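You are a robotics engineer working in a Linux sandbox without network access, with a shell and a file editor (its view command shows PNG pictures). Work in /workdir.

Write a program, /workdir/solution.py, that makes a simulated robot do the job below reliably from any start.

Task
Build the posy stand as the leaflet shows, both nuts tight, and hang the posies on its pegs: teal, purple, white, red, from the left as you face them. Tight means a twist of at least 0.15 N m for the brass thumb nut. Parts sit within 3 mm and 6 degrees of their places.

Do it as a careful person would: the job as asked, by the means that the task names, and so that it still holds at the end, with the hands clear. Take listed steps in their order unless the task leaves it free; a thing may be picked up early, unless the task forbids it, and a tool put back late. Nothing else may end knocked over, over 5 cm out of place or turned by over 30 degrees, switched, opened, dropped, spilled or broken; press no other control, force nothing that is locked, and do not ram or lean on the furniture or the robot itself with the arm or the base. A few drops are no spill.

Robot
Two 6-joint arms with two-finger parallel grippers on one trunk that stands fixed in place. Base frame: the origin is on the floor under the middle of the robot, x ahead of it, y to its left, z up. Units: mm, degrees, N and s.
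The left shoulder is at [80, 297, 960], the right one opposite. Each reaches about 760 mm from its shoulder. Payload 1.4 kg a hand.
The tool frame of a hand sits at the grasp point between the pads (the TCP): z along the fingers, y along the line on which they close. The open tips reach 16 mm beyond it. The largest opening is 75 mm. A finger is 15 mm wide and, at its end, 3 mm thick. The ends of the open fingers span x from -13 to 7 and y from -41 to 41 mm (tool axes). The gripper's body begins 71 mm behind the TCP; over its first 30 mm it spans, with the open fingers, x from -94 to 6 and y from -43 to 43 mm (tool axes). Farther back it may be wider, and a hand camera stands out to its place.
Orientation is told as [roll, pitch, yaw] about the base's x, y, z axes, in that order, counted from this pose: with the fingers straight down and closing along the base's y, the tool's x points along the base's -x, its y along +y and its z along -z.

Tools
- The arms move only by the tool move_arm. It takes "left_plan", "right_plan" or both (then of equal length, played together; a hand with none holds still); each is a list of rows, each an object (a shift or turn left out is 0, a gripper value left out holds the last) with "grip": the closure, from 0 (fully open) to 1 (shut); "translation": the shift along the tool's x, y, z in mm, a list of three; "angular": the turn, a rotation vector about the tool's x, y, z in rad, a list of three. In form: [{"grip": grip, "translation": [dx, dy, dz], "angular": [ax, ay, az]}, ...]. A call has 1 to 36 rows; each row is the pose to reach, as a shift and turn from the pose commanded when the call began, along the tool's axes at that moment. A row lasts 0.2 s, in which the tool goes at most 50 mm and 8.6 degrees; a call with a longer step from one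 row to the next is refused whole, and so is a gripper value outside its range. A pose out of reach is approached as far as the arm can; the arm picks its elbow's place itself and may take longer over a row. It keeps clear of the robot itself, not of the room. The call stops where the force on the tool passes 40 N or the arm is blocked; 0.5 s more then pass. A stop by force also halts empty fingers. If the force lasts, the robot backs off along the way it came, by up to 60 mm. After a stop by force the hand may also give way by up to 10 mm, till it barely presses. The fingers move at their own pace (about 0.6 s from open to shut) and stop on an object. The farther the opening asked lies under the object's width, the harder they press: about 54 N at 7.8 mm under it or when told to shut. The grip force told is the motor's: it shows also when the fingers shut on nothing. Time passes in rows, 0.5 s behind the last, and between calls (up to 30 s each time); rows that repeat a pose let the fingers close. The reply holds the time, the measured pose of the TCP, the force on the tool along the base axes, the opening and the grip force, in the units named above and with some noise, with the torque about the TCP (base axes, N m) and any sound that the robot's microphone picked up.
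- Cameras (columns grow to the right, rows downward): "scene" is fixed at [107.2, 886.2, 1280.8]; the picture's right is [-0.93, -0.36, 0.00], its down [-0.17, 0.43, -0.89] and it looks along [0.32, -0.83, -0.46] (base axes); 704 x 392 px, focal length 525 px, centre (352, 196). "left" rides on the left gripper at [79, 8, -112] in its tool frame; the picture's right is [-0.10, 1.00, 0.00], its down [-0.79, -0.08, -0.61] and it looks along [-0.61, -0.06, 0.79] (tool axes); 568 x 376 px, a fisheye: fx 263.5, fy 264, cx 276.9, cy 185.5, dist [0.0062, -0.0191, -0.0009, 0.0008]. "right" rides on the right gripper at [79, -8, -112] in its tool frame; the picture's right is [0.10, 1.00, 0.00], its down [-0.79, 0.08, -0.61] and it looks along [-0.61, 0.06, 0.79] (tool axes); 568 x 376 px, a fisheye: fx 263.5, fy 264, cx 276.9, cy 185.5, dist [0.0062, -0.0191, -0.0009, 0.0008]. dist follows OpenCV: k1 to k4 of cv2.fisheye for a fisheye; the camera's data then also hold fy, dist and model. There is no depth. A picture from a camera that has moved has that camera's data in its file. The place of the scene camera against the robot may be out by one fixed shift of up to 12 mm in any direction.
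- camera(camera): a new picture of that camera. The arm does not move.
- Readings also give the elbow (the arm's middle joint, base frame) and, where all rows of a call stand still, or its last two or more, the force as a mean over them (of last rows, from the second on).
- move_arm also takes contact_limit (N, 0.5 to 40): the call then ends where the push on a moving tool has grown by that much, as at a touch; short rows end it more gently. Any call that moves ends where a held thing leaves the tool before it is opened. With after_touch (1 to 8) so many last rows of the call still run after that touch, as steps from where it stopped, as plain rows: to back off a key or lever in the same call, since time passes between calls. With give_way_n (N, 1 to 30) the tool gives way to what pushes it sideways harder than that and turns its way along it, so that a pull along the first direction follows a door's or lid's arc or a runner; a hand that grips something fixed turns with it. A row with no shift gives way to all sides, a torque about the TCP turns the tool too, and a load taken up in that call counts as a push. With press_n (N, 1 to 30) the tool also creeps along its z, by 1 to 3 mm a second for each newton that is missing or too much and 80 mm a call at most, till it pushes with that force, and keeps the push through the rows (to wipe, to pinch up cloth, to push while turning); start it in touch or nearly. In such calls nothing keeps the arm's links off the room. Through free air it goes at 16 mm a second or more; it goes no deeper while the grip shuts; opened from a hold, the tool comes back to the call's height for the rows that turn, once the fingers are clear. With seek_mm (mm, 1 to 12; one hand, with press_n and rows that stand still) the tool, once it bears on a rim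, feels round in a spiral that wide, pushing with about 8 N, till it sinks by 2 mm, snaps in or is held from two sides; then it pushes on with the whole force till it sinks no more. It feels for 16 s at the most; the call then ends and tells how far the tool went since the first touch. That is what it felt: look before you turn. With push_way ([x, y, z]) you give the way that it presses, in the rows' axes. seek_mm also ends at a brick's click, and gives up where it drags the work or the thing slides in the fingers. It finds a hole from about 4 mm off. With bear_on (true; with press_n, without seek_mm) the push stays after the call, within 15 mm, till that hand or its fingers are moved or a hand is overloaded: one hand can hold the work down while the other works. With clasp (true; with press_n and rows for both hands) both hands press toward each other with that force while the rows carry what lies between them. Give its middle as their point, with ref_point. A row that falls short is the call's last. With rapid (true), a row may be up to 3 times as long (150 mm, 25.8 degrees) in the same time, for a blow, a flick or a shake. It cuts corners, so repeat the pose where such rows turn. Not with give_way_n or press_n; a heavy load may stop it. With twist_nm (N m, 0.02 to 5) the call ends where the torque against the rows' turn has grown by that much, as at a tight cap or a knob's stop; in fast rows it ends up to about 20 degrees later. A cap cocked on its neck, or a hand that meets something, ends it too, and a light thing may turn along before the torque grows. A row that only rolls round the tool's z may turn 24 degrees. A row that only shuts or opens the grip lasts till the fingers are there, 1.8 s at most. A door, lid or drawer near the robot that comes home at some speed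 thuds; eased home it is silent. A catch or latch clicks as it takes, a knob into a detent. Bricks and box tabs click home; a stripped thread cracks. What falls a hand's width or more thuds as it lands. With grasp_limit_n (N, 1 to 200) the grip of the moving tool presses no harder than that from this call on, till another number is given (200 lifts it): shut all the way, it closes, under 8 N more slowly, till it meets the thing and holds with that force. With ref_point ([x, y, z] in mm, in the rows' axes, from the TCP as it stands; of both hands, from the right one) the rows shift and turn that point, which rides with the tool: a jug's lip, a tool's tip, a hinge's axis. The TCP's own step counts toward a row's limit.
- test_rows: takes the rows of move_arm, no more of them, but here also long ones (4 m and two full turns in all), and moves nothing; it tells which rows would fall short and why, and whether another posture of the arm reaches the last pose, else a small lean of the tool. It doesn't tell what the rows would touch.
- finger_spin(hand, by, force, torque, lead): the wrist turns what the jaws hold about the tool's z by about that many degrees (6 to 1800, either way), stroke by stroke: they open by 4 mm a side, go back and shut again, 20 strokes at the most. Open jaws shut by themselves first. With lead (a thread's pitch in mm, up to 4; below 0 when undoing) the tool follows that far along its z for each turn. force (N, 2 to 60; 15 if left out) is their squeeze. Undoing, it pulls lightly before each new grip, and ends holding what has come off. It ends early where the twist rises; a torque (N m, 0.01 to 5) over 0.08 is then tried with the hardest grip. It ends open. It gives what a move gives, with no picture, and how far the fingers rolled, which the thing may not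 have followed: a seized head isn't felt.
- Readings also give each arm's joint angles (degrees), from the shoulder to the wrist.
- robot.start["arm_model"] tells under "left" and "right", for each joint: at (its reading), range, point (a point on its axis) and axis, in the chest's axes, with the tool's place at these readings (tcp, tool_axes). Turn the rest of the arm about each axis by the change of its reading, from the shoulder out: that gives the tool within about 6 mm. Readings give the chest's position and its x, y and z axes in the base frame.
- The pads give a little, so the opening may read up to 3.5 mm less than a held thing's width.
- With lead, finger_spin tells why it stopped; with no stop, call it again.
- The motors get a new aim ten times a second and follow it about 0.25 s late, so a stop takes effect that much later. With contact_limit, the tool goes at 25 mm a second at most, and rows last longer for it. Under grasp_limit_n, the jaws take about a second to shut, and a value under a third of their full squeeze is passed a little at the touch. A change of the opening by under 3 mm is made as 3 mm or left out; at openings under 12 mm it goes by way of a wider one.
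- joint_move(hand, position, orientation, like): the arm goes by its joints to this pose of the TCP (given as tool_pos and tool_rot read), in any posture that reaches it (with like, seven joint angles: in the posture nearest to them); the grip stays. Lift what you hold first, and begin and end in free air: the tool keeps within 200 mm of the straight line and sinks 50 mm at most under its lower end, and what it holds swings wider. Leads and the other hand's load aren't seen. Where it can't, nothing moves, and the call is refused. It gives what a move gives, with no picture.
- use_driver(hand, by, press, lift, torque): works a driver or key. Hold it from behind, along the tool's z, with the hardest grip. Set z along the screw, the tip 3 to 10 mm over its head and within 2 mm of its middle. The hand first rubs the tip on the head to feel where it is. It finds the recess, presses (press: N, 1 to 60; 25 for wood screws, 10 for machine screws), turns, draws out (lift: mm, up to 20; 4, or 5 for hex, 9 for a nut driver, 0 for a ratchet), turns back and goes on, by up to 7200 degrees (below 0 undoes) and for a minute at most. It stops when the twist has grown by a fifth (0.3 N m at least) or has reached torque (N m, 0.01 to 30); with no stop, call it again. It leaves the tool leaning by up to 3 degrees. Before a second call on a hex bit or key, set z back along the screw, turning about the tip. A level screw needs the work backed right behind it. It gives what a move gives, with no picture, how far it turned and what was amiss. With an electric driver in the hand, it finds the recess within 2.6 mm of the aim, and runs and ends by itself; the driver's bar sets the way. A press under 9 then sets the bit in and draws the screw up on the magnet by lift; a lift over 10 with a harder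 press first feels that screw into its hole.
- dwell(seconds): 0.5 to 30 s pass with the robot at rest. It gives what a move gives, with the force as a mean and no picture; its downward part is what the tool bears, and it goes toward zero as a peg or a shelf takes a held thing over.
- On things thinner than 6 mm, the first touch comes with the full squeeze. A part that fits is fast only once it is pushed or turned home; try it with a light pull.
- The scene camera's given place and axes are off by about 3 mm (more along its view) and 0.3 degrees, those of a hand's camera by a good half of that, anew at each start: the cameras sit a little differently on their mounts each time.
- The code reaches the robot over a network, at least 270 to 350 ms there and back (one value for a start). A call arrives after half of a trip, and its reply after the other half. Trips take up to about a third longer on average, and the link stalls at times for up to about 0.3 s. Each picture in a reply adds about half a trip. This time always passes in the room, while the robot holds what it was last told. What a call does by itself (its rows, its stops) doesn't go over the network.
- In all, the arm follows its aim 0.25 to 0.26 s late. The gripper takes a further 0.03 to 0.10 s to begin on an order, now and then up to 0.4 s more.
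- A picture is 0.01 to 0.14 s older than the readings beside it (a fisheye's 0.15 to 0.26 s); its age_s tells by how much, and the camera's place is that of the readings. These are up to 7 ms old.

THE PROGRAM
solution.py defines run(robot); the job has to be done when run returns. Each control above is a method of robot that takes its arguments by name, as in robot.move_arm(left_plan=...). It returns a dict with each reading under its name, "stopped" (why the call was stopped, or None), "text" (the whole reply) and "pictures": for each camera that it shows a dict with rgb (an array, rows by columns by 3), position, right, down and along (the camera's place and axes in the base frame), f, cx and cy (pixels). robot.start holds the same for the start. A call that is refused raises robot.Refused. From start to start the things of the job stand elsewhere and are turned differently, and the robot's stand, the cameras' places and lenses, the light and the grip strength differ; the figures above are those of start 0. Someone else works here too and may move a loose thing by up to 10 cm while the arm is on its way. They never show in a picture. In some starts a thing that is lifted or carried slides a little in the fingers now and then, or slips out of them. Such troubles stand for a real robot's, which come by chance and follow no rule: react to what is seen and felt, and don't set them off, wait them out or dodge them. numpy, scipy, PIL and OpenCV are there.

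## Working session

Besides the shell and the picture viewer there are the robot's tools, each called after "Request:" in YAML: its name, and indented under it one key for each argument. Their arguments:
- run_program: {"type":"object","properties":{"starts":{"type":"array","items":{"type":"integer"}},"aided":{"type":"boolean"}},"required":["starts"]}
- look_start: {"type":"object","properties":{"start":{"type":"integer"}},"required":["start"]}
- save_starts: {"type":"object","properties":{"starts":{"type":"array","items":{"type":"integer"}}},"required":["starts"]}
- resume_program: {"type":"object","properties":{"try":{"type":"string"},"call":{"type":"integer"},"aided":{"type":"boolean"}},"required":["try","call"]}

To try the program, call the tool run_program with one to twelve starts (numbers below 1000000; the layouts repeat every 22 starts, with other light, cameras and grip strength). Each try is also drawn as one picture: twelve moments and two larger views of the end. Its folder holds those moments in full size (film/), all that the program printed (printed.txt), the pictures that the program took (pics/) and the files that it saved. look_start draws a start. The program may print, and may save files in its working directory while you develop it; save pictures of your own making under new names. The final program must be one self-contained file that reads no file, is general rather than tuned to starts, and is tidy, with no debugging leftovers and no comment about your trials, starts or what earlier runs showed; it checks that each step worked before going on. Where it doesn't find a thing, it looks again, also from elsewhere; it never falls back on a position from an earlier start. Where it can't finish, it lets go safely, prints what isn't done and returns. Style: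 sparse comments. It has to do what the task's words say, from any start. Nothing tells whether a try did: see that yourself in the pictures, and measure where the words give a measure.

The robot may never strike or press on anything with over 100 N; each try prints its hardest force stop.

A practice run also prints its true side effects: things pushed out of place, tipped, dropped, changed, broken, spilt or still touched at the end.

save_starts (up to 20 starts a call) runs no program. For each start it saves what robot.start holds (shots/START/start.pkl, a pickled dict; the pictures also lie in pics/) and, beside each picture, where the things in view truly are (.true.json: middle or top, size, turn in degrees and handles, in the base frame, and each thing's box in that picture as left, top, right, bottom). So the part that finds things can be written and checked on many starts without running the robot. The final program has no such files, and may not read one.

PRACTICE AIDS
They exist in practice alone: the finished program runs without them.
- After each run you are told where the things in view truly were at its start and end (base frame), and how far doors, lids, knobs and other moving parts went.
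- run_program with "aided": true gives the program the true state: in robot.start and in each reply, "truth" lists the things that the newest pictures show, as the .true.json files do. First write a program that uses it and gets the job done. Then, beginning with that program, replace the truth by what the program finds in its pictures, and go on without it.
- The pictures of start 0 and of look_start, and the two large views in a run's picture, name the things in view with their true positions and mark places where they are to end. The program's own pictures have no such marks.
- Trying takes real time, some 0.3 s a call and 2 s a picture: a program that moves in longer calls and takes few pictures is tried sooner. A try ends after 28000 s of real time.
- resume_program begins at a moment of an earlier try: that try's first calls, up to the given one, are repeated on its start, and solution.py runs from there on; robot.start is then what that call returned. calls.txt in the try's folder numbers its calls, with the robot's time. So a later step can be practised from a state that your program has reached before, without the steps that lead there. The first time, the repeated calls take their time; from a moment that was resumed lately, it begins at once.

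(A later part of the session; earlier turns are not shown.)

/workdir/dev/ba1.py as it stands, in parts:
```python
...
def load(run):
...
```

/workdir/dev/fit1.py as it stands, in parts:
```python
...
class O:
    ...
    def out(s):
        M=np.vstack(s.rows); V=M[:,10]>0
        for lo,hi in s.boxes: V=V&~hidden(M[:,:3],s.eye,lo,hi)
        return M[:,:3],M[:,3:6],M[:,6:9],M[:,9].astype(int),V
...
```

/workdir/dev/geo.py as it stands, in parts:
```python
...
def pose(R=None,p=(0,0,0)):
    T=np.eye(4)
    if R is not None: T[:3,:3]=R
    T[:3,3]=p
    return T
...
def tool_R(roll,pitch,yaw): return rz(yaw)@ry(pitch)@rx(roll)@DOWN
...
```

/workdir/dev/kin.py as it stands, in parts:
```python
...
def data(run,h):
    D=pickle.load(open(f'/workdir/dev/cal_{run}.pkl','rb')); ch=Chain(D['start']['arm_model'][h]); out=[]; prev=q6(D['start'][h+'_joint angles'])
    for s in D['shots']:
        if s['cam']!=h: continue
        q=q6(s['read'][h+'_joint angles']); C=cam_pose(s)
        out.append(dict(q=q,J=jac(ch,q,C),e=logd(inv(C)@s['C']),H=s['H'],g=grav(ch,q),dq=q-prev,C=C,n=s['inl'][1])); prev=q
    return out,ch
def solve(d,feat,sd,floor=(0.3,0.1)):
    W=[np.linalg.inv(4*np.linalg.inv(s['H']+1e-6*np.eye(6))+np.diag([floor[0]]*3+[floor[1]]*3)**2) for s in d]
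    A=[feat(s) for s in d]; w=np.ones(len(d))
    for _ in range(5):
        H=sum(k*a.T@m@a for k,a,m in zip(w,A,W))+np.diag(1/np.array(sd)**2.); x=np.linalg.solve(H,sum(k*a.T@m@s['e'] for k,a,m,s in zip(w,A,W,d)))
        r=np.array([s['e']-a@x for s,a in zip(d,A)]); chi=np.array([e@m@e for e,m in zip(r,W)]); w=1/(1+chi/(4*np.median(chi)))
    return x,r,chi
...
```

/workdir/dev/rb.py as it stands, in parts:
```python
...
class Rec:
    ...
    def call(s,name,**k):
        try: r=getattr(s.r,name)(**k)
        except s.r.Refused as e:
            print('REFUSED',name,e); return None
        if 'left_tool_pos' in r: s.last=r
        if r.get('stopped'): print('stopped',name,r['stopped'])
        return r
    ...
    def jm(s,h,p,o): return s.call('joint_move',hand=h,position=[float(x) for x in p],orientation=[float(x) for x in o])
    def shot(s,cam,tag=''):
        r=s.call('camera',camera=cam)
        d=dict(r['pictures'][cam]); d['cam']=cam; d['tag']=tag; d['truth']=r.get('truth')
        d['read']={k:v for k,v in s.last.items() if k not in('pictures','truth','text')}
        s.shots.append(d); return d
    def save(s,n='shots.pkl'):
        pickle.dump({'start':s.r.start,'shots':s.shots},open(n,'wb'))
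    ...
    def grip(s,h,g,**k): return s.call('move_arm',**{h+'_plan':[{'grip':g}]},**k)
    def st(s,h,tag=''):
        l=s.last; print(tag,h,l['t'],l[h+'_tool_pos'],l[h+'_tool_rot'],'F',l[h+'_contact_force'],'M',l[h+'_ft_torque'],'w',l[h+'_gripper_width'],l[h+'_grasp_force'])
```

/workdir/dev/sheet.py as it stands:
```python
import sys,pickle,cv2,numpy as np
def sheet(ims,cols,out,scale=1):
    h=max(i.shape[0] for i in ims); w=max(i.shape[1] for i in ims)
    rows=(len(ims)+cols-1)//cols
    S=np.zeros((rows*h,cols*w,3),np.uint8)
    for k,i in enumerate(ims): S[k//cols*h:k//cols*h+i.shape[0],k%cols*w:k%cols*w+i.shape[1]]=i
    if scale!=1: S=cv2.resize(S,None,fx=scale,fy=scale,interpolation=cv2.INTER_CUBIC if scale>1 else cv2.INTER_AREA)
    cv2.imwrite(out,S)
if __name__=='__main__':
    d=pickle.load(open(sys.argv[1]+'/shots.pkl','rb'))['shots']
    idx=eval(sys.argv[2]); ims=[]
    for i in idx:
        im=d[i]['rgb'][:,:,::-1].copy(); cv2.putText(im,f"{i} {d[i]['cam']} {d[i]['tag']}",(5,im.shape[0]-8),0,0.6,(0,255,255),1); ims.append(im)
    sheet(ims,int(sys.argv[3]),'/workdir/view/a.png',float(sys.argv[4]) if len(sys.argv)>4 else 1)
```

```bash
cd /workdir/dev; cat > kin3.py <<'EOF'
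from kin import *
def links(ch,s):
    T,p,a=ch.fk(s['q'],True); C=s['C']; out=[]; F=np.eye(4)
    for i in range(7):
        c=app(F,ch.pt[min(i,5)]); R=F[:3,:3]; Rc=C[:3,:3].T
        out.append(np.r_[np.c_[Rc@R,Rc@np.cross(R.T,C[:3,3]-c).T*np.pi/180],np.c_[np.zeros((3,3)),100*Rc@R*np.pi/180]])
        if i<6:
            Rj=rot(ch.ax[i]*(s['q'][i]-ch.at[i])); F=F@pose(Rj,ch.pt[i]-Rj@ch.pt[i])
    return out
q0=np.radians([30,20,100,40,90,0])
base=lambda s:np.c_[s['J'],np.eye(6)]; sd0=[3]*6+[1.5]*3+[.3]*3
for run in ('006_start1','006_start4','006_start9','006_start19'):
    for h in ('left','right'):
        d,ch=data(run,h)
        for s in d: s['L']=links(ch,s)
        res=[]
        for name,feat,sd in [('off',lambda s:np.zeros((6,0)),[]),
             ('gain',lambda s:s['J']*(s['q']-q0),[2]*6),
             ('base',lambda s:s['L'][0],[5]*3+[1]*3),
             ('len',lambda s:np.hstack([l[:,:3] for l in s['L'][:6]]),[3]*18),
             ('tilt',lambda s:np.hstack([l[:,3:] for l in s['L'][:6]]),[1]*18),
             ('sin',lambda s:np.c_[s['J']*np.sin(s['q']),s['J']*np.cos(s['q'])],[2]*12),
             ('sin2',lambda s:np.c_[s['J']*np.sin(2*s['q']),s['J']*np.cos(2*s['q'])],[2]*12),
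             ('couple',lambda s:np.hstack([s['J']*(s['q']-q0)[i] for i in range(6)]),[2]*36),
             ]:
            x,r,chi=solve(d,lambda s:np.c_[base(s),feat(s)],sd0+sd)
            res.append(f'{name} {np.median(chi):.1f}')
            if name in('gain','base'): res.append(str(x[12:]))
        print(run,h,*res)
EOF
python3 kin3.py
```

```text
006_start1 left off 33.1 gain 26.0 [ 0.06  0.55 -0.2  -0.4   0.11  0.14] base 7.5 [-2.11  1.14 -0.66  0.24 -1.51 -0.01] len 19.4 tilt 7.1 sin 27.4 sin2 26.6 couple 4.2
006_start1 right off 55.7 gain 26.6 [ 0.65  0.87 -0.38 -0.4   0.19  0.09] base 5.1 [-10.88   0.89  -0.2    0.14  -1.42   0.01] len 8.7 tilt 32.7 sin 26.6 sin2 30.5 couple 7.4
006_start4 left off 53.5 gain 19.8 [ 0.83  1.01 -0.26 -0.14  0.22  0.18] base 5.3 [-11.77   3.4    0.94  -0.28  -1.27  -0.03] len 8.8 tilt 38.8 sin 19.0 sin2 19.9 couple 8.1
006_start4 right off 17.4 gain 18.5 [ 0.06  0.05 -0.16 -0.26  0.06  0.03] base 5.7 [-2.51  2.64  0.52 -0.05 -1.14  0.04] len 11.0 tilt 7.7 sin 17.0 sin2 17.2 couple 4.5
006_start9 left off 25.3 gain 18.2 [-0.45 -0.31 -0.12 -0.43  0.1  -0.1 ] base 6.2 [ 5.36  2.03 -4.58  0.13 -0.89  0.06] len 10.0 tilt 16.2 sin 18.4 sin2 19.4 couple 4.2
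006_start9 right off 31.2 gain 22.3 [-0.26 -0.34 -0.19 -0.32 -0.08  0.05] base 8.9 [-0.23  3.99 -2.19  0.02 -1.23  0.04] len 16.8 tilt 9.8 sin 23.7 sin2 24.9 couple 6.2
006_start19 left off 55.2 gain 38.3 [-0.71 -0.4   0.03 -0.26  0.5  -0.14] base 6.3 [ 8.44  0.8  -5.35 -0.11 -1.43 -0.02] len 12.9 tilt 23.2 sin 30.3 sin2 32.8 couple 6.5
006_start19 right off 17.7 gain 17.0 [-0.23 -0.01  0.14  0.04 -0.28 -0.03] base 6.3 [ 2.72 -1.93 -1.19  0.03 -1.43  0.08] len 15.9 tilt 8.2 sin 16.8 sin2 16.4 couple 3.7
```

```bash
cd /workdir/dev; sed -i '/^for run in/,$d' kin3.py; cat > kin4.py <<'EOF'
from kin3 import *
base=lambda s:np.c_[s['J'],s['L'][0],np.eye(6)]; sd0=[3]*6+[10]*3+[2,2,0.01]+[1.5]*3+[.3]*3
for run in ('006_start1','006_start4','006_start9','006_start19'):
    for h in ('left','right'):
        d,ch=data(run,h)
        for s in d: s['L']=links(ch,s)
        print(run,h)
        for name,feat,sd in [('off',lambda s:np.zeros((6,0)),[]),
             ('g',lambda s:(s['J']*s['g'])[:,1:],[1]*5),
             ('back',lambda s:np.c_[s['J']*np.sign(s['dq'])],[1]*6),
             ('gsign',lambda s:(s['J']*np.tanh(s['g']/0.03))[:,3:],[1]*3),
             ('gain',lambda s:s['J']*(s['q']-q0),[2]*6),
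             ]:
            x,r,chi=solve(d,lambda s:np.c_[base(s),feat(s)],sd0+sd,floor=(0.15,0.05))
            print('   ',name,f'{np.median(chi):.1f}',*((1.48*np.median(np.abs(r),0)*[1,1,1,.573,.573,.573],x) if name=='off' else (x[18:],)))
EOF
python3 kin4.py
```

```text
006_start1 left
    off 15.6 [1.22 0.86 0.78 0.18 0.19 0.16] [ 0.16  1.46  0.26 -1.2   0.51  2.23 -2.09  1.17 -1.18  0.19 -1.61 -0.    0.53  3.03 -1.45 -0.12  0.21  0.07]
    g 10.1 [0.04 0.08 0.44 0.69 0.03]
    back 11.8 [-0.05  0.04  0.02 -0.03  0.    0.03]
    gsign 11.1 [0.18 0.05 0.04]
    gain 10.6 [ 0.2   0.42 -0.08 -0.36 -0.12  0.05]
006_start1 right
    off 9.6 [0.84 0.71 0.54 0.13 0.12 0.15] [  0.05   1.59  -0.03  -3.13   0.77  -0.39 -11.08   1.02  -0.44   0.17  -1.53   0.    -0.05   3.61   0.24  -0.05   0.19   0.15]
    g 7.5 [ 0.03 -0.01  0.4   0.57 -0.  ]
    back 8.4 [-0.03 -0.   -0.02 -0.01 -0.   -0.03]
    gsign 8.2 [0.2  0.05 0.03]
    gain 8.5 [ 0.07  0.11 -0.16 -0.44 -0.19  0.01]
006_start4 left
    off 9.1 [0.87 0.86 0.75 0.19 0.15 0.16] [  0.25   1.26   0.48  -3.7    0.51   1.36 -11.95   3.47   0.82  -0.31  -1.37  -0.    -1.1    1.4   -2.5    0.05   0.26   0.25]
    g 6.1 [0.05 0.01 0.32 0.43 0.66]
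    back 9.0 [-0.03  0.01 -0.01 -0.02  0.    0.03]
    gsign 8.4 [0.13 0.01 0.14]
    gain 6.7 [ 0.    0.23 -0.15 -0.33 -0.1   0.  ]
006_start4 right
    off 10.3 [0.77 0.96 0.57 0.12 0.12 0.15] [ 0.42  1.37  0.27 -1.39  1.56 -2.15 -2.53  2.55  0.45 -0.03 -1.18  0.    0.47  2.01 -2.16 -0.32  0.02 -0.05]
    g 8.2 [0.02 0.01 0.28 0.72 0.34]
    back 9.5 [-0.04 -0.02 -0.   -0.01 -0.02 -0.02]
    gsign 10.2 [0.15 0.07 0.1 ]
    gain 8.7 [ 0.13  0.17 -0.05 -0.19 -0.23 -0.  ]
006_start9 left
    off 12.8 [0.73 0.8  0.56 0.14 0.18 0.13] [-0.61  0.72  0.09  1.28 -1.75  0.45  5.39  2.06 -5.14  0.11 -0.95  0.   -0.97  1.77 -3.47 -0.22 -0.13 -0.08]
    g 9.1 [ 0.05 -0.02  0.56  0.69  0.36]
    back 9.9 [-0.03  0.01 -0.   -0.06 -0.03 -0.01]
    gsign 10.4 [0.18 0.08 0.11]
    gain 12.1 [ 0.04  0.38 -0.13 -0.55 -0.12 -0.01]
006_start9 right
    off 17.2 [0.83 0.6  0.71 0.16 0.11 0.16] [ 0.42  1.3  -0.11 -0.24  2.12 -1.39 -0.35  4.15 -2.29  0.07 -1.29  0.   -0.13  0.87 -1.36 -0.37  0.07  0.07]
    g 12.3 [0.03 0.01 0.29 0.77 0.45]
    back 9.4 [-0.08 -0.01 -0.   -0.   -0.02 -0.01]
    gsign 12.0 [0.13 0.04 0.11]
    gain 11.5 [ 0.12  0.23 -0.09 -0.32 -0.32  0.  ]
006_start19 left
    off 13.4 [0.77 0.48 0.47 0.13 0.1  0.14] [ 0.12  1.26  0.02  2.04  0.24  2.13  8.33  0.62 -6.06 -0.16 -1.51 -0.    1.11  2.5   0.13 -0.2   0.07 -0.07]
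    g 10.5 [ 0.04 -0.02  0.53  0.49 -0.01]
    back 14.0 [-0.01  0.02  0.01 -0.06  0.01  0.01]
    gsign 11.0 [0.24 0.02 0.06]
    gain 13.2 [ 0.01  0.17 -0.18 -0.44  0.04  0.03]
006_start19 right
    off 11.6 [0.85 0.81 0.4  0.12 0.1  0.1 ] [ 0.76  1.7  -0.02  0.41  2.43  2.14  2.66 -1.78 -1.49  0.06 -1.48  0.   -0.06  2.87 -2.21 -0.03 -0.04  0.  ]
    g 6.1 [0.04 0.02 0.33 0.93 0.23]
    back 9.7 [-0.   -0.01 -0.   -0.01 -0.05 -0.02]
    gsign 10.4 [0.19 0.05 0.07]
    gain 6.8 [ 0.19  0.29 -0.1  -0.31 -0.38  0.02]
```

```bash
cd /workdir; cat > solution.py <<'EOF'
import sys; sys.path.insert(0,'/workdir/dev')
from rb import *
def run(robot):
    R=Rec(robot); h='left'
    def mv(d,n=1,hold=0,**k):
        rows=[{'translation':[float(x)*i/n for x in d]} for i in range(1,n+1)]; rows+=rows[-1:]*hold
        r=R.call('move_arm',left_plan=rows,**k); R.st(h,f'mv{d}'); return r
    R.jm(h,[660,130,900],[0,-30,-5]); R.grip(h,0.0); R.shot(h,'leaf')
    R.jm(h,[690,40,880],[0,-40,-10]); R.call('dwell',seconds=1); R.shot(h,'leaf')
    R.jm(h,[690,-30,860],[0,-55,-20]); R.call('dwell',seconds=1); R.shot(h,'leaf')
    R.jm(h,[420,243,900],[0,0,0]); R.grip(h,1); R.shot(h,'shut'); R.grip(h,0.7); R.shot(h,'22')
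    R.jm(h,[400,100,900],[0,0,0]); R.st(h)
    for i in range(5): R.call('dwell',seconds=0.5); R.st(h,'dwell')
    for d in ([1,0,0],[1,0,0],[-1,0,0],[-1,0,0],[0,.5,0],[0,.5,0],[0,-.5,0],[0,-.5,0],[0,0,1],[0,0,-1],[0,0,0],[0,0,0]): mv(d)
    mv([0,0,30],3); mv([0,0,0]); mv([0,0,30],10,5); mv([0,0,0]); mv([0,0,30],30,5);  mv([0,0,0])
    R.grip(h,1)
    mv([0,0,40],4,5)
    for i in range(10): mv([0,0,3],2,3)
    mv([0,0,-40],4,5); mv([0,0,0])
    print('cmd z = 780')
    r=mv([0,0,40],20,contact_limit=5); print(r['text']); mv([0,0,0]);  mv([0,0,-20],4,5); mv([0,0,0])
    r=mv([0,0,0],1,10,press_n=8); print(r['text']); mv([0,0,0]);  mv([0,0,-20],4,5); mv([0,0,0])
    R.shot('scene')
    R.save()
EOF
```

```text
(no output)
```

Request:
run_program:
  starts: [22]

```text
start 22: the program ran to its end; ended at 90 s after 61 calls; force stops 0; side effects: none; picture: runs/007_start22/film.png
truly, at the start (base frame, mm): stand base middle [591.0, 94.0, 753.0], turned -112.0 degrees; square post middle [564.0, 312.0, 751.0], turned -92.0 degrees; square post middle [567.0, 411.0, 751.0], turned -85.0 degrees; peg rail middle [374.0, 285.0, 751.0], turned 84.0 degrees; teal posy middle [512.0, -221.0, 751.0], turned -103.0 degrees; purple posy middle [355.0, -191.0, 751.0], turned -90.0 degrees; white posy middle [301.0, -83.0, 751.0], turned -87.0 degrees; red posy middle [593.0, -115.0, 751.0], turned -93.0 degrees; brass thumb nut middle [248.0, 217.0, 747.0], turned 11.0 degrees; brass thumb nut middle [333.0, 9.0, 747.0], turned -55.0 degrees
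truly, at the end (base frame, mm): stand base middle [591.0, 94.0, 753.0], turned -112.0 degrees; square post middle [564.0, 312.0, 751.0], turned -92.0 degrees; square post middle [567.0, 411.0, 751.0], turned -85.0 degrees; peg rail middle [374.0, 285.0, 751.0], turned 84.0 degrees; teal posy middle [512.0, -221.0, 751.0], turned -103.0 degrees; purple posy middle [355.0, -191.0, 751.0], turned -90.0 degrees; white posy middle [301.0, -83.0, 751.0], turned -87.0 degrees; red posy middle [593.0, -115.0, 751.0], turned -93.0 degrees; brass thumb nut middle [248.0, 217.0, 747.0], turned 11.0 degrees; brass thumb nut middle [333.0, 9.0, 747.0], turned -55.0 degrees; posy stand leaflet middle [828.0, 84.0, 873.0], turned -94.0 degrees
.9, 757.1]
left_tool_rot: [-0.3, 0.0, -0.1]
left_contact_force: [1.5, -0.1, 1.0]
left_ft_torque: [0.03, 0.02, 0.0]
left_gripper_width: 0.0
left_grasp_force: 42.0
left_joint angles: [27.5, 49.3, 0.0, 86.8, 43.8, 89.7, 27.4]
left_elbow: [254.8, 198.0, 1132.0]
right_tool_pos: [320.8, -93.4, 968.7]
right_tool_rot: [-0.2, 0.1, -0.1]
right_contact_force: [0.3, 0.0, 0.9]
right_ft_torque: [-0.01, 0.01, 0.02]
right_gripper_width: 75.0
right_grasp_force: 0.1
right_joint angles: [34.2, 21.5, 0.0, 81.5, 77.2, 90.1, 34.2]
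right_elbow: [157.1, -234.1, 1206.0]
left joints allow a turn about the tool's z of: [150.0, -90.0]
chest position: [0.0, 0.1, 959.9]
chest axes: [[1.0, 0.0, 0.0], [0.0, 1.0, 0.0], [0.0, 0.0, 1.0]]
stopped in row 16 (left hand): the force on the tool changed by as much as was asked; the commanded pose now lies on the row's line, as far along as the tool got
mv[0, 0, 0] left 77.9 [400.5, 98.9, 757.0] [-0.3, 0.0, -0.1] F [-0.1, 0.1, 0.0] M [0.01, 0.02, 0.0] w 0.0 42.2
mv[0, 0, -20] left 80.5 [398.4, 100.7, 773.1] [-0.1, 0.3, -0.1] F [-0.2, -1.0, -0.9] M [-0.03, 0.02, 0.0] w 0.0 41.0
mv[0, 0, 0] left 81.5 [398.4, 100.7, 773.1] [-0.1, 0.3, -0.1] F [-0.5, 0.3, -0.8] M [-0.01, -0.02, -0.01] w 0.0 41.4
mv[0, 0, 0] left 84.6 [401.4, 99.7, 756.0] [-0.1, -0.2, 0.0] F [1.8, 0.0, 4.7] M [0.05, -0.01, 0.01] w 0.0 41.5
t: 84.6
left_tool_pos: [401.4, 99.7, 756.0]
left_tool_rot: [-0.1, -0.2, 0.0]
left_contact_force: [1.8, 0.0, 4.7]
left_mean force: [-1.24, 0.82, 2.87]
left_ft_torque: [0.05, -0.01, 0.01]
left_gripper_width: 0.0
left_grasp_force: 41.5
left_joint angles: [27.4, 49.4, 0.0, 86.8, 43.6, 90.0, 27.4]
left_elbow: [256.1, 197.9, 1132.0]
right_tool_pos: [320.8, -93.3, 968.7]
right_tool_rot: [-0.2, 0.1, -0.1]
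right_contact_force: [0.1, -0.6, 0.3]
right_mean force: [0.07, 0.02, -0.05]
right_ft_torque: [0.02, 0.0, 0.01]
right_gripper_width: 75.0
right_grasp_force: 0.0
right_joint angles: [34.2, 21.5, 0.0, 81.5, 77.2, 90.1, 34.2]
right_elbow: [157.1, -234.1, 1206.0]
left joints allow a turn about the tool's z of: [150.0, -90.0]
chest position: [-0.1, 0.1, 959.9]
chest axes: [[1.0, 0.0, 0.0001], [0.0, 1.0, 0.0], [-0.0001, 0.0, 1.0]]
mv[0, 0, 0] left 85.6 [401.0, 99.4, 755.8] [-0.1, -0.1, -0.1] F [0.0, 0.9, 6.3] M [0.0, 0.01, 0.0] w 0.0 41.7
mv[0, 0, -20] left 88.2 [397.8, 101.3, 759.7] [0.3, 0.6, -0.1] F [-0.5, -0.1, -0.7] M [0.03, 0.03, -0.02] w 0.0 41.3
mv[0, 0, 0] left 89.2 [397.8, 101.3, 759.7] [0.3, 0.6, -0.1] F [0.7, -0.2, -1.4] M [0.0, -0.03, 0.0] w 0.0 41.4
```

```bash
cd /workdir; grep -v '^left_\|^right_\|^chest\|^left joints' runs/007_start22/printed.txt | cut -c1-200; python3 dev/sheet.py runs/007_start22 "[0,1,2,3,4,5]" 2 1.4
```

```text
REFUSED joint_move it found no way there; nothing moved
REFUSED joint_move it found no way there; nothing moved
REFUSED joint_move it found no way there; nothing moved
 left 12.8 [399.5, 96.0, 900.7] [-0.5, -0.4, -0.7] F [-3.6, 0.8, -0.3] M [-0.04, 0.0, -0.04] w 22.0 0.0
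dwell left 14.1 [399.7, 96.2, 900.9] [-0.5, -0.5, -0.6] F [-0.1, -0.2, 0.2] M [-0.02, -0.03, -0.01] w 22.0 0.1
dwell left 15.4 [399.7, 96.3, 900.9] [-0.5, -0.4, -0.6] F [-0.8, -0.1, -0.1] M [-0.03, 0.01, -0.01] w 22.0 0.0
dwell left 16.7 [399.8, 96.4, 900.9] [-0.5, -0.4, -0.6] F [-0.7, -1.1, -0.6] M [-0.04, -0.04, 0.01] w 22.0 0.1
dwell left 18.0 [399.8, 96.4, 900.8] [-0.5, -0.4, -0.6] F [-0.3, -0.5, -0.2] M [-0.04, 0.04, 0.0] w 22.0 0.1
dwell left 19.3 [399.8, 96.5, 900.8] [-0.5, -0.4, -0.6] F [0.0, 0.0, -0.5] M [-0.04, 0.01, -0.02] w 22.0 0.0
mv[1, 0, 0] left 20.3 [399.3, 96.6, 900.4] [-0.5, -0.4, -0.6] F [1.3, -0.4, 0.3] M [-0.02, 0.02, 0.02] w 22.0 0.0
mv[1, 0, 0] left 21.3 [397.3, 97.7, 899.5] [-0.2, 0.0, -0.6] F [1.5, -0.2, -0.3] M [-0.01, -0.01, -0.01] w 22.0 0.0
mv[-1, 0, 0] left 22.3 [397.1, 97.9, 899.5] [-0.2, 0.1, -0.6] F [-0.5, 0.4, -1.1] M [-0.02, 0.03, -0.02] w 22.0 0.1
mv[-1, 0, 0] left 23.3 [398.0, 99.1, 899.2] [-0.2, 0.1, -0.4] F [-1.3, 0.1, -0.8] M [-0.03, -0.02, 0.02] w 22.0 0.0
mv[0, 0.5, 0] left 24.3 [398.0, 99.1, 899.3] [-0.2, 0.1, -0.4] F [-0.4, 0.0, -0.7] M [-0.03, 0.0, -0.03] w 22.0 0.1
mv[0, 0.5, 0] left 25.4 [398.9, 100.2, 899.7] [-0.2, 0.0, -0.2] F [-0.1, -1.5, 0.7] M [-0.01, 0.01, 0.0] w 22.0 0.0
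mv[0, -0.5, 0] left 26.4 [398.8, 100.0, 899.6] [-0.2, 0.1, -0.2] F [-0.8, 0.6, 0.1] M [-0.02, 0.0, -0.01] w 22.0 0.0
mv[0, -0.5, 0] left 27.4 [399.2, 98.9, 900.2] [-0.3, 0.0, -0.3] F [-1.9, 0.7, -0.3] M [-0.08, -0.02, -0.03] w 22.0 0.1
mv[0, 0, 1] left 28.4 [399.3, 99.1, 900.3] [-0.3, 0.0, -0.3] F [-0.7, 0.7, 0.1] M [0.0, 0.03, 0.01] w 22.0 0.0
mv[0, 0, -1] left 29.4 [399.3, 98.7, 901.1] [-0.3, -0.1, -0.3] F [-1.0, 0.5, 0.4] M [-0.01, 0.04, -0.02] w 22.0 0.1
mv[0, 0, 0] left 30.4 [399.5, 98.8, 901.1] [-0.3, -0.1, -0.3] F [-0.8, -0.1, 0.5] M [-0.04, 0.03, 0.05] w 22.0 0.1
mv[0, 0, 0] left 31.4 [399.5, 98.9, 901.1] [-0.3, -0.1, -0.3] F [-0.2, 1.7, 0.7] M [0.0, 0.05, 0.0] w 22.0 0.0
mv[0, 0, 30] left 32.8 [400.2, 99.2, 872.5] [-0.3, -0.1, -0.2] F [-0.1, -0.3, 0.5] M [-0.02, -0.02, -0.01] w 22.0 0.1
mv[0, 0, 0] left 33.8 [400.0, 99.2, 872.6] [-0.3, -0.1, -0.2] F [-0.8, -0.3, 0.9] M [-0.02, 0.0, 0.02] w 22.0 0.0
mv[0, 0, 30] left 37.6 [399.5, 98.3, 842.3] [-0.2, 0.0, -0.2] F [-0.1, 0.4, -0.2] M [0.01, 0.02, 0.02] w 22.0 0.1
mv[0, 0, 0] left 38.6 [399.5, 98.3, 842.3] [-0.2, 0.0, -0.2] F [-1.0, 0.3, -0.1] M [0.01, 0.01, -0.02] w 22.0 0.1
mv[0, 0, 30] left 46.4 [399.6, 98.3, 812.8] [-0.3, 0.0, -0.2] F [-0.1, -0.2, 0.6] M [0.0, 0.04, 0.02] w 22.0 0.0
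mv[0, 0, 0] left 47.4 [399.6, 98.3, 812.7] [-0.3, 0.0, -0.2] F [0.0, -0.1, 0.9] M [0.0, 0.01, 0.01] w 22.0 0.0
mv[0, 0, 40] left 51.2 [400.5, 97.9, 772.2] [-0.2, 0.0, -0.1] F [0.1, 0.5, 0.2] M [-0.02, 0.04, -0.04] w 0.0 41.9
mv[0, 0, 3] left 53.0 [400.1, 97.9, 769.7] [-0.1, 0.2, -0.2] F [0.1, 0.2, -0.1] M [-0.03, 0.02, -0.01] w 0.0 41.5
mv[0, 0, 3] left 54.8 [400.8, 97.7, 766.5] [-0.2, 0.1, -0.2] F [-0.5, 0.1, 0.5] M [-0.01, -0.01, -0.02] w 0.0 41.4
mv[0, 0, 3] left 56.6 [400.6, 98.1, 763.8] [-0.2, 0.0, -0.2] F [-0.5, 0.4, 0.7] M [-0.02, 0.05, 0.01] w 0.0 41.8
mv[0, 0, 3] left 58.4 [400.3, 98.1, 760.2] [-0.2, 0.1, -0.1] F [0.9, -0.7, 0.2] M [0.0, 0.02, 0.01] w 0.0 41.8
mv[0, 0, 3] left 60.2 [399.8, 98.2, 757.5] [-0.2, 0.1, -0.2] F [-0.2, -0.5, 0.9] M [-0.02, -0.02, -0.04] w 0.0 41.5
mv[0, 0, 3] left 62.0 [400.1, 98.3, 756.5] [-0.2, 0.1, -0.1] F [-1.6, 0.2, 2.0] M [0.04, -0.05, 0.01] w 0.0 41.2
mv[0, 0, 3] left 63.8 [400.3, 98.4, 756.3] [-0.2, 0.0, -0.1] F [-1.2, 0.5, 2.3] M [0.03, -0.05, 0.04] w 0.0 41.2
mv[0, 0, 3] left 65.6 [400.3, 98.0, 756.0] [-0.2, 0.0, -0.1] F [-1.2, 0.1, 3.3] M [0.0, -0.04, 0.0] w 0.0 41.9
mv[0, 0, 3] left 67.4 [400.5, 97.9, 755.9] [-0.2, 0.0, -0.2] F [-0.7, -0.4, 5.5] M [0.03, -0.02, -0.01] w 0.0 40.7
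mv[0, 0, 3] left 69.2 [400.5, 98.0, 755.6] [-0.2, 0.0, -0.2] F [-1.5, 0.6, 6.6] M [0.03, -0.05, 0.03] w 0.0 41.6
mv[0, 0, -40] left 71.9 [398.4, 99.0, 778.3] [0.1, 0.5, -0.2] F [0.5, 0.7, -1.4] M [-0.01, 0.04, 0.02] w 0.0 41.8
mv[0, 0, 0] left 72.9 [398.5, 99.0, 778.4] [0.1, 0.5, -0.2] F [-0.6, 0.6, -0.8] M [-0.05, -0.05, -0.03] w 0.0 41.7
cmd z = 780
stopped move_arm stopped in row 16 (left hand): the force on the tool changed by as much as was asked; the commanded pose now lies on the row's line, as far along as the tool got
mv[0, 0, 40] left 76.9 [400.5, 98.9, 757.1] [-0.3, 0.0, -0.1] F [1.5, -0.1, 1.0] M [0.03, 0.02, 0.0] w 0.0 42.0
t: 76.9
stopped in row 16 (left hand): the force on the tool changed by as much as was asked; the commanded pose now lies on the row's line, as far along as the tool got
mv[0, 0, 0] left 77.9 [400.5, 98.9, 757.0] [-0.3, 0.0, -0.1] F [-0.1, 0.1, 0.0] M [0.01, 0.02, 0.0] w 0.0 42.2
mv[0, 0, -20] left 80.5 [398.4, 100.7, 773.1] [-0.1, 0.3, -0.1] F [-0.2, -1.0, -0.9] M [-0.03, 0.02, 0.0] w 0.0 41.0
mv[0, 0, 0] left 81.5 [398.4, 100.7, 773.1] [-0.1, 0.3, -0.1] F [-0.5, 0.3, -0.8] M [-0.01, -0.02, -0.01] w 0.0 41.4
mv[0, 0, 0] left 84.6 [401.4, 99.7, 756.0] [-0.1, -0.2, 0.0] F [1.8, 0.0, 4.7] M [0.05, -0.01, 0.01] w 0.0 41.5
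t: 84.6
mv[0, 0, 0] left 85.6 [401.0, 99.4, 755.8] [-0.1, -0.1, -0.1] F [0.0, 0.9, 6.3] M [0.0, 0.01, 0.0] w 0.0 41.7
mv[0, 0, -20] left 88.2 [397.8, 101.3, 759.7] [0.3, 0.6, -0.1] F [-0.5, -0.1, -0.7] M [0.03, 0.03, -0.02] w 0.0 41.3
mv[0, 0, 0] left 89.2 [397.8, 101.3, 759.7] [0.3, 0.6, -0.1] F [0.7, -0.2, -1.4] M [0.0, -0.03, 0.0] w 0.0 41.4
```

View /workdir/view/a.png

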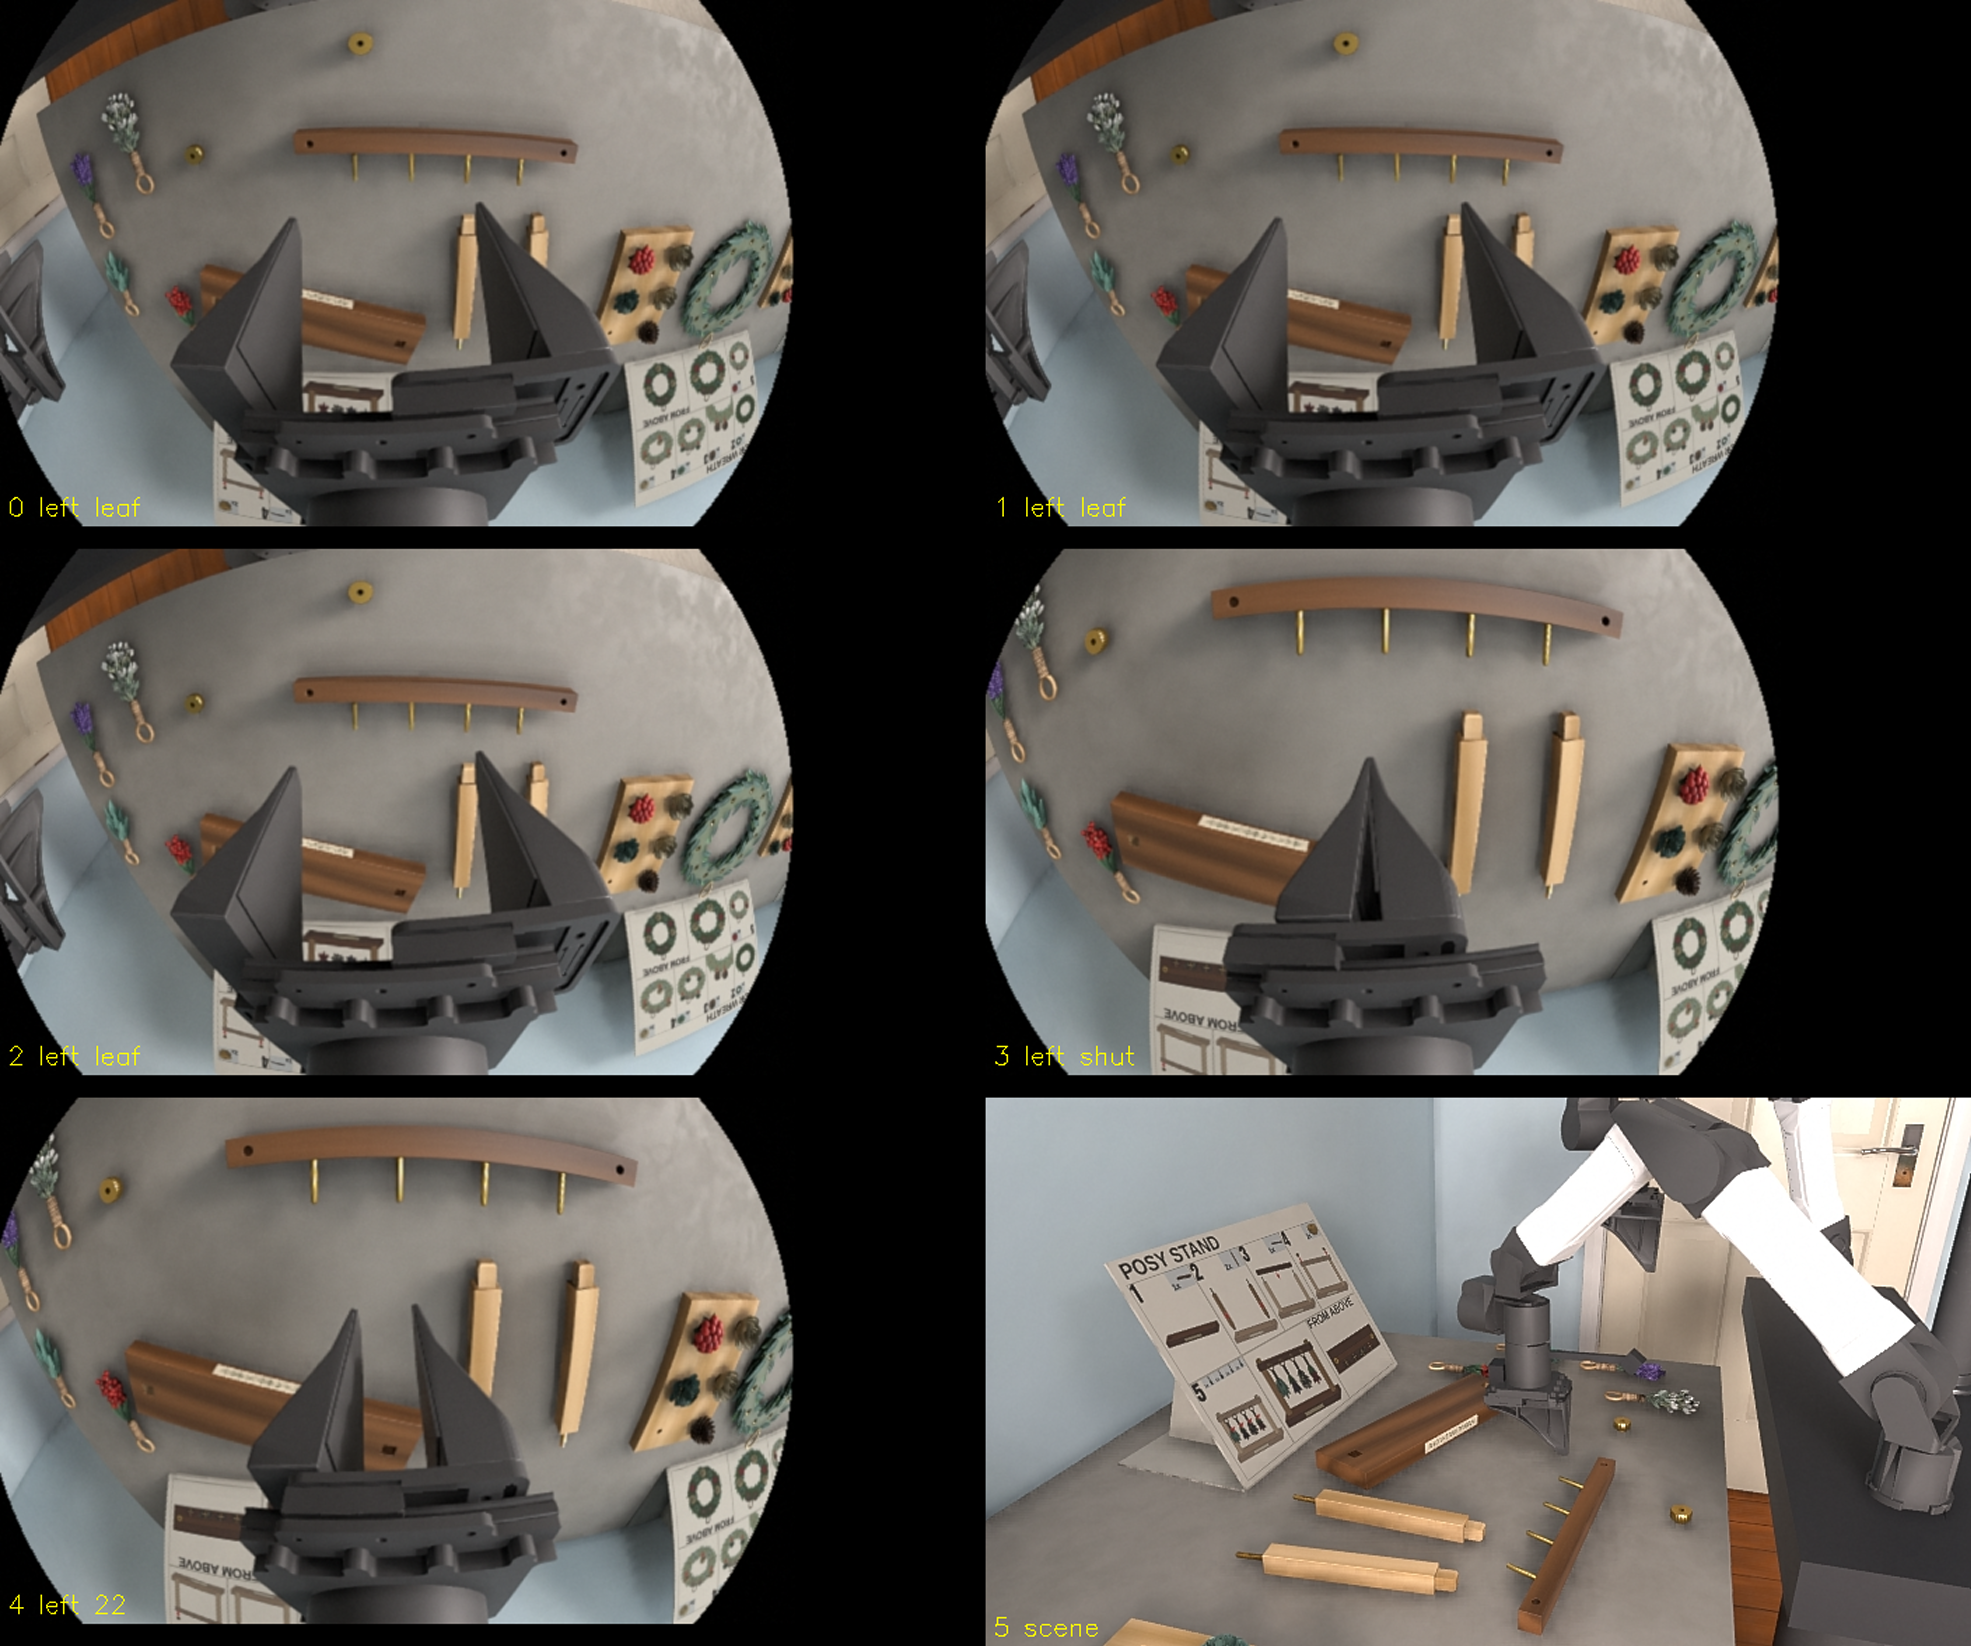

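```bash
mkdir -p /workdir/dev/src; cd /workdir/dev; cat > src/a_geometry.py <<'EOF'
"""Builds the posy stand and hangs the posies on it.

Edge models of the parts are fitted to the hand cameras' pictures. One Kalman filter holds the
parts' poses and the arms' calibration, and all moves are planned on that estimate.
Lengths are in mm; poses are 4x4 matrices.
"""
import cv2
import numpy as np
from scipy.spatial.transform import Rotation

X, Y, Z = np.eye(3)
DEG = np.pi / 180
TABLE = 740.0


def unit(v):
    v = np.asarray(v, float)
    return v / np.maximum(np.linalg.norm(v, axis=-1, keepdims=True), 1e-12)


def pose(R=np.eye(3), p=(0, 0, 0)):
    T = np.eye(4)
    T[:3, :3], T[:3, 3] = R, p
    return T


def shift(x=0.0, y=0.0, z=0.0):
    return pose(p=(x, y, z))


def turn(v):
    return cv2.Rodrigues(np.array(v, float))[0]


def turn_of(T):
    return Rotation.from_matrix(T[:3, :3]).as_rotvec()


def spin(axis, degrees):
    return pose(turn(axis * degrees * DEG))


def inv(T):
    return pose(T[:3, :3].T, -T[:3, :3].T @ T[:3, 3])


def carry(T, points):
    return np.asarray(points, float) @ T[:3, :3].T + T[:3, 3]


def nudge(d):
    return pose(turn(d[3:]), d[:3])


def nudge_of(T):
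    return np.r_[T[:3, 3], turn_of(T)]


def twists(T):
    """Maps small motions in the frame T to twists about the world's origin."""
    A = np.zeros((6, 6))
    A[:3, :3] = A[3:, 3:] = T[:3, :3]
    A[:3, 3:] = np.cross(T[:3, 3], T[:3, :3].T).T
    return A


def blend(A, B, s):
    """The pose at share s of the straight way from A to B."""
    return A @ nudge(s * nudge_of(inv(A) @ B))


def about(point, axis, degrees):
    return shift(*point) @ spin(axis, degrees) @ shift(*-np.asarray(point))


def yaw_of(T):
    return np.arctan2(T[1, 0], T[0, 0]) / DEG


def wrap(degrees, period=360.0):
    return (degrees + period / 2) % period - period / 2


def gap(A, B):
    """Distance and angle in degrees between two poses."""
    return np.linalg.norm(A[:3, 3] - B[:3, 3]), np.linalg.norm(turn_of(inv(A) @ B)) / DEG


def hand_pose(p, yaw=0.0, pitch=0.0, roll=0.0):
    return shift(*p) @ spin(Z, yaw) @ spin(Y, pitch) @ spin(X, roll) @ spin(Y, 180)


class Chain:
    """Kinematics of one arm: base yaw, shoulder, elbow, wrist pitch, wrist yaw, roll."""
    LINKS = np.array([[0, 0, 0], [20, 0, 0], [0, 0, 264], [245, 0, 60], [74, 0, 0], [0, 0, 0]], float)
    AXES = np.array([Z, Y, Y, Y, Z, X])
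    TOOL = shift(166.25, 0, -44) @ spin(Y, 90)
    LOW = np.array([-140, -88, -88, -88, -88, -118]) * DEG
    HIGH = np.array([140, 118, 85, 88, 88, 118]) * DEG

    def __init__(self, root):
        self.root = np.array(root, float)

    def frames(self, q):
        T, out = shift(*self.root), []
        for link, axis, angle in zip(self.LINKS, self.AXES, q):
            T = T @ pose(turn(axis * angle), link)
            out.append(T)
        return out + [T @ self.TOOL]

    def tool(self, q):
        return self.frames(q)[-1]

    def screws(self, frames):
        axes = np.array([F[:3, :3] @ a for F, a in zip(frames, self.AXES)])
        return np.r_[np.cross([F[:3, 3] for F in frames[:6]], axes).T, axes.T]

    def solve(self, T):
        """Joint angles for a tool pose, and the room to the nearest limit in degrees."""
        w = T[:3, 3] - 44 * T[:3, 0] - 166.25 * T[:3, 2] - self.root
        yaw = np.arctan2(w[1], w[0])
        c, s = np.cos(yaw), np.sin(yaw)
        R = np.array([[c, s, 0], [-s, c, 0], [0, 0, 1]]) @ T[:3, :3]
        dip = np.arctan2(-R[2, 2], R[0, 2])
        bend = np.arcsin(np.clip(R[1, 2], -1, 1))
        up = np.array([np.sin(dip), 0, np.cos(dip)])
        roll = np.arctan2(up @ R[:, 1], -up @ R[:, 0])
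        r, h = np.hypot(w[0], w[1]) - 20 - 74 * np.cos(dip), w[2] + 74 * np.sin(dip)
        upper, fore, d = 264.0, np.hypot(245, 60), np.hypot(r, h)
        at_shoulder = np.arccos(np.clip((upper ** 2 + d * d - fore ** 2) / (2 * upper * d), -1, 1))
        at_elbow = np.arccos(np.clip((upper ** 2 + fore ** 2 - d * d) / (2 * upper * fore), -1, 1))
        shoulder = np.arctan2(r, h) - at_shoulder
        elbow = np.pi / 2 - at_elbow + np.arctan2(60, 245)
        q = np.array([yaw, shoulder, elbow, dip - shoulder - elbow, bend, roll])
        room = min((q - self.LOW).min(), (self.HIGH - q).min()) / DEG
        return q, min(room, (upper + fore - 4 - d) / 2)
EOF
cat > t5.py <<'EOF'
import sys; sys.path.insert(0,'/workdir/dev/src')
from a_geometry import *
import pickle, geo
np.set_printoptions(precision=2,suppress=True,linewidth=150)
D=pickle.load(open('cal_006_start1.pkl','rb'))
for s in D['shots'][1:4]+D['shots'][40:43]:
    h=s['cam']; r=s['read']; c=Chain([60,300 if h=='left' else -300,960])
    T=pose(geo.tool_R(*r[h+'_tool_rot']),r[h+'_tool_pos']); q,room=c.solve(T)
    print(h,q/DEG,r[h+'_joint angles'],room,np.array(gap(c.tool(q),T)))
EOF
python3 t5.py
cd /workdir; cat > solution.py <<'EOF'
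import sys; sys.path.insert(0,'/workdir/dev'); sys.path.insert(0,'/workdir/dev/src')
from rb import Rec
from a_geometry import *
import pickle
np.set_printoptions(precision=2,suppress=True,linewidth=170)
def run(robot):
    R=Rec(robot); h='left'; c=Chain([60,300,960]); log=[]
    S={'cmd':None}
    def jm(p,o):
        assert R.jm(h,p,o) is not None; S['cmd']=hand_pose(p,o[2],o[1],o[0])
    def send(Ts,tag,**k):
        rows=[]
        for T in Ts:
            d=nudge_of(inv(S['cmd'])@T); rows.append({'translation':d[:3].tolist(),'angular':d[3:].tolist()})
        R.call('move_arm',left_plan=rows,**k); S['cmd']=Ts[-1]
        log.append((tag,S['cmd'],R.T(h),R.last['left_contact_force'],R.last['left_ft_torque'],R.last.get('left_mean force')))
    def line(T,n,hold=0): return [blend(S['cmd'],T,i/n) for i in range(1,n+1)]+[T]*hold
    def err(T): return np.r_[R.T(h)[:3,3]-T[:3,3],(c.solve(R.T(h))[0]-c.solve(T)[0])/DEG]
    R.jm('right',[250,-480,980],[0,0,-30])
    for p,o in (([660,200,900],[0,-35,-5]),([690,130,880],[0,-50,-20]),([700,60,860],[0,-65,-35])):
        if R.jm(h,p,o): R.call('dwell',seconds=1); R.shot(h,'leaf')
    R.grip(h,1)
    rng=np.random.default_rng(0)
    for p,o in (([430,120,930],[0,-10,0]),([520,100,900],[0,-65,-10])):
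        jm(p,o); T0=S['cmd']
        for mode in ('plain','dither','dither_small','play'):
            for k in range(5):
                T=T0@nudge(np.r_[rng.normal(0,3,3),rng.normal(0,0.01,3)]); q=c.solve(T)[0]
                if mode=='plain': send(line(T,3,2),mode)
                if mode.startswith('dither'):
                    A=(1.0 if mode=='dither' else 0.6)*DEG; n=16
                    send(line(T,2)+[c.tool(q+A*(1-i/n)*(-1)**(i//2)) for i in range(n)]+[T,T],mode)
                if mode=='play':
                    send(line(T,3,2),mode); print('   ',err(T))
                    for _ in range(4):
                        e=q-c.solve(R.T(h))[0]; send(line(c.tool(c.solve(S['cmd'])[0]+e),2,1),mode); print('   ',err(T))
                print(mode,err(T))
    for p,o in (([440,60,800],[0,-20,-30]),([470,120,790],[0,-40,20])):
        jm([p[0],p[1],850],o); T0=hand_pose(p,o[2],o[1],o[0]); send(line(T0,4),'go')
        for z in (30,45,55,65,75,85):
            send(line(shift(0,0,-z)@T0,4,4),'push'); print(z,err(S['cmd']),R.last['left_mean force'],R.last['left_ft_torque'])
        send(line(shift(0,0,50)@T0,8),'go')
    R.save(); pickle.dump(log,open('log.pkl','wb'))
EOF
```

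```text
left [ -55.22   35.55   -3.86   63.01   31.75 -109.85] [55.2, 35.6, 0.0, 86.0, 63.1, 121.7, 109.9] 8.154690456066424 [0. 0.]
left [-47.55  28.61 -25.27  75.17  -0.33   1.62] [47.5, 28.6, 0.0, 64.7, 75.2, 89.7, -1.6] 12.834461538130219 [0. 0.]
left [-49.82   7.77  46.35  -9.6    6.15  36.32] [49.8, 7.7, 0.0, 136.4, -9.6, 96.1, -36.3] 38.647820659524456 [0. 0.]
right [ 56.7    3.26  24.81  43.74 -28.51  55.61] [56.7, 3.3, 0.0, 114.7, 43.8, 118.5, 55.6] 44.259981821893184 [0. 0.]
right [ 2.47 36.35 -2.82 58.33  4.43 68.4 ] [2.4, 36.4, 0.0, 87.1, 58.4, 85.6, 68.4] 29.66710589140074 [0. 0.]
right [ 51.77  31.06  -2.04  80.13 -16.89  92.  ] [51.8, 31.0, 0.0, 88.0, 80.1, 106.9, 92.0] 7.870420640933599 [0. 0.]
```

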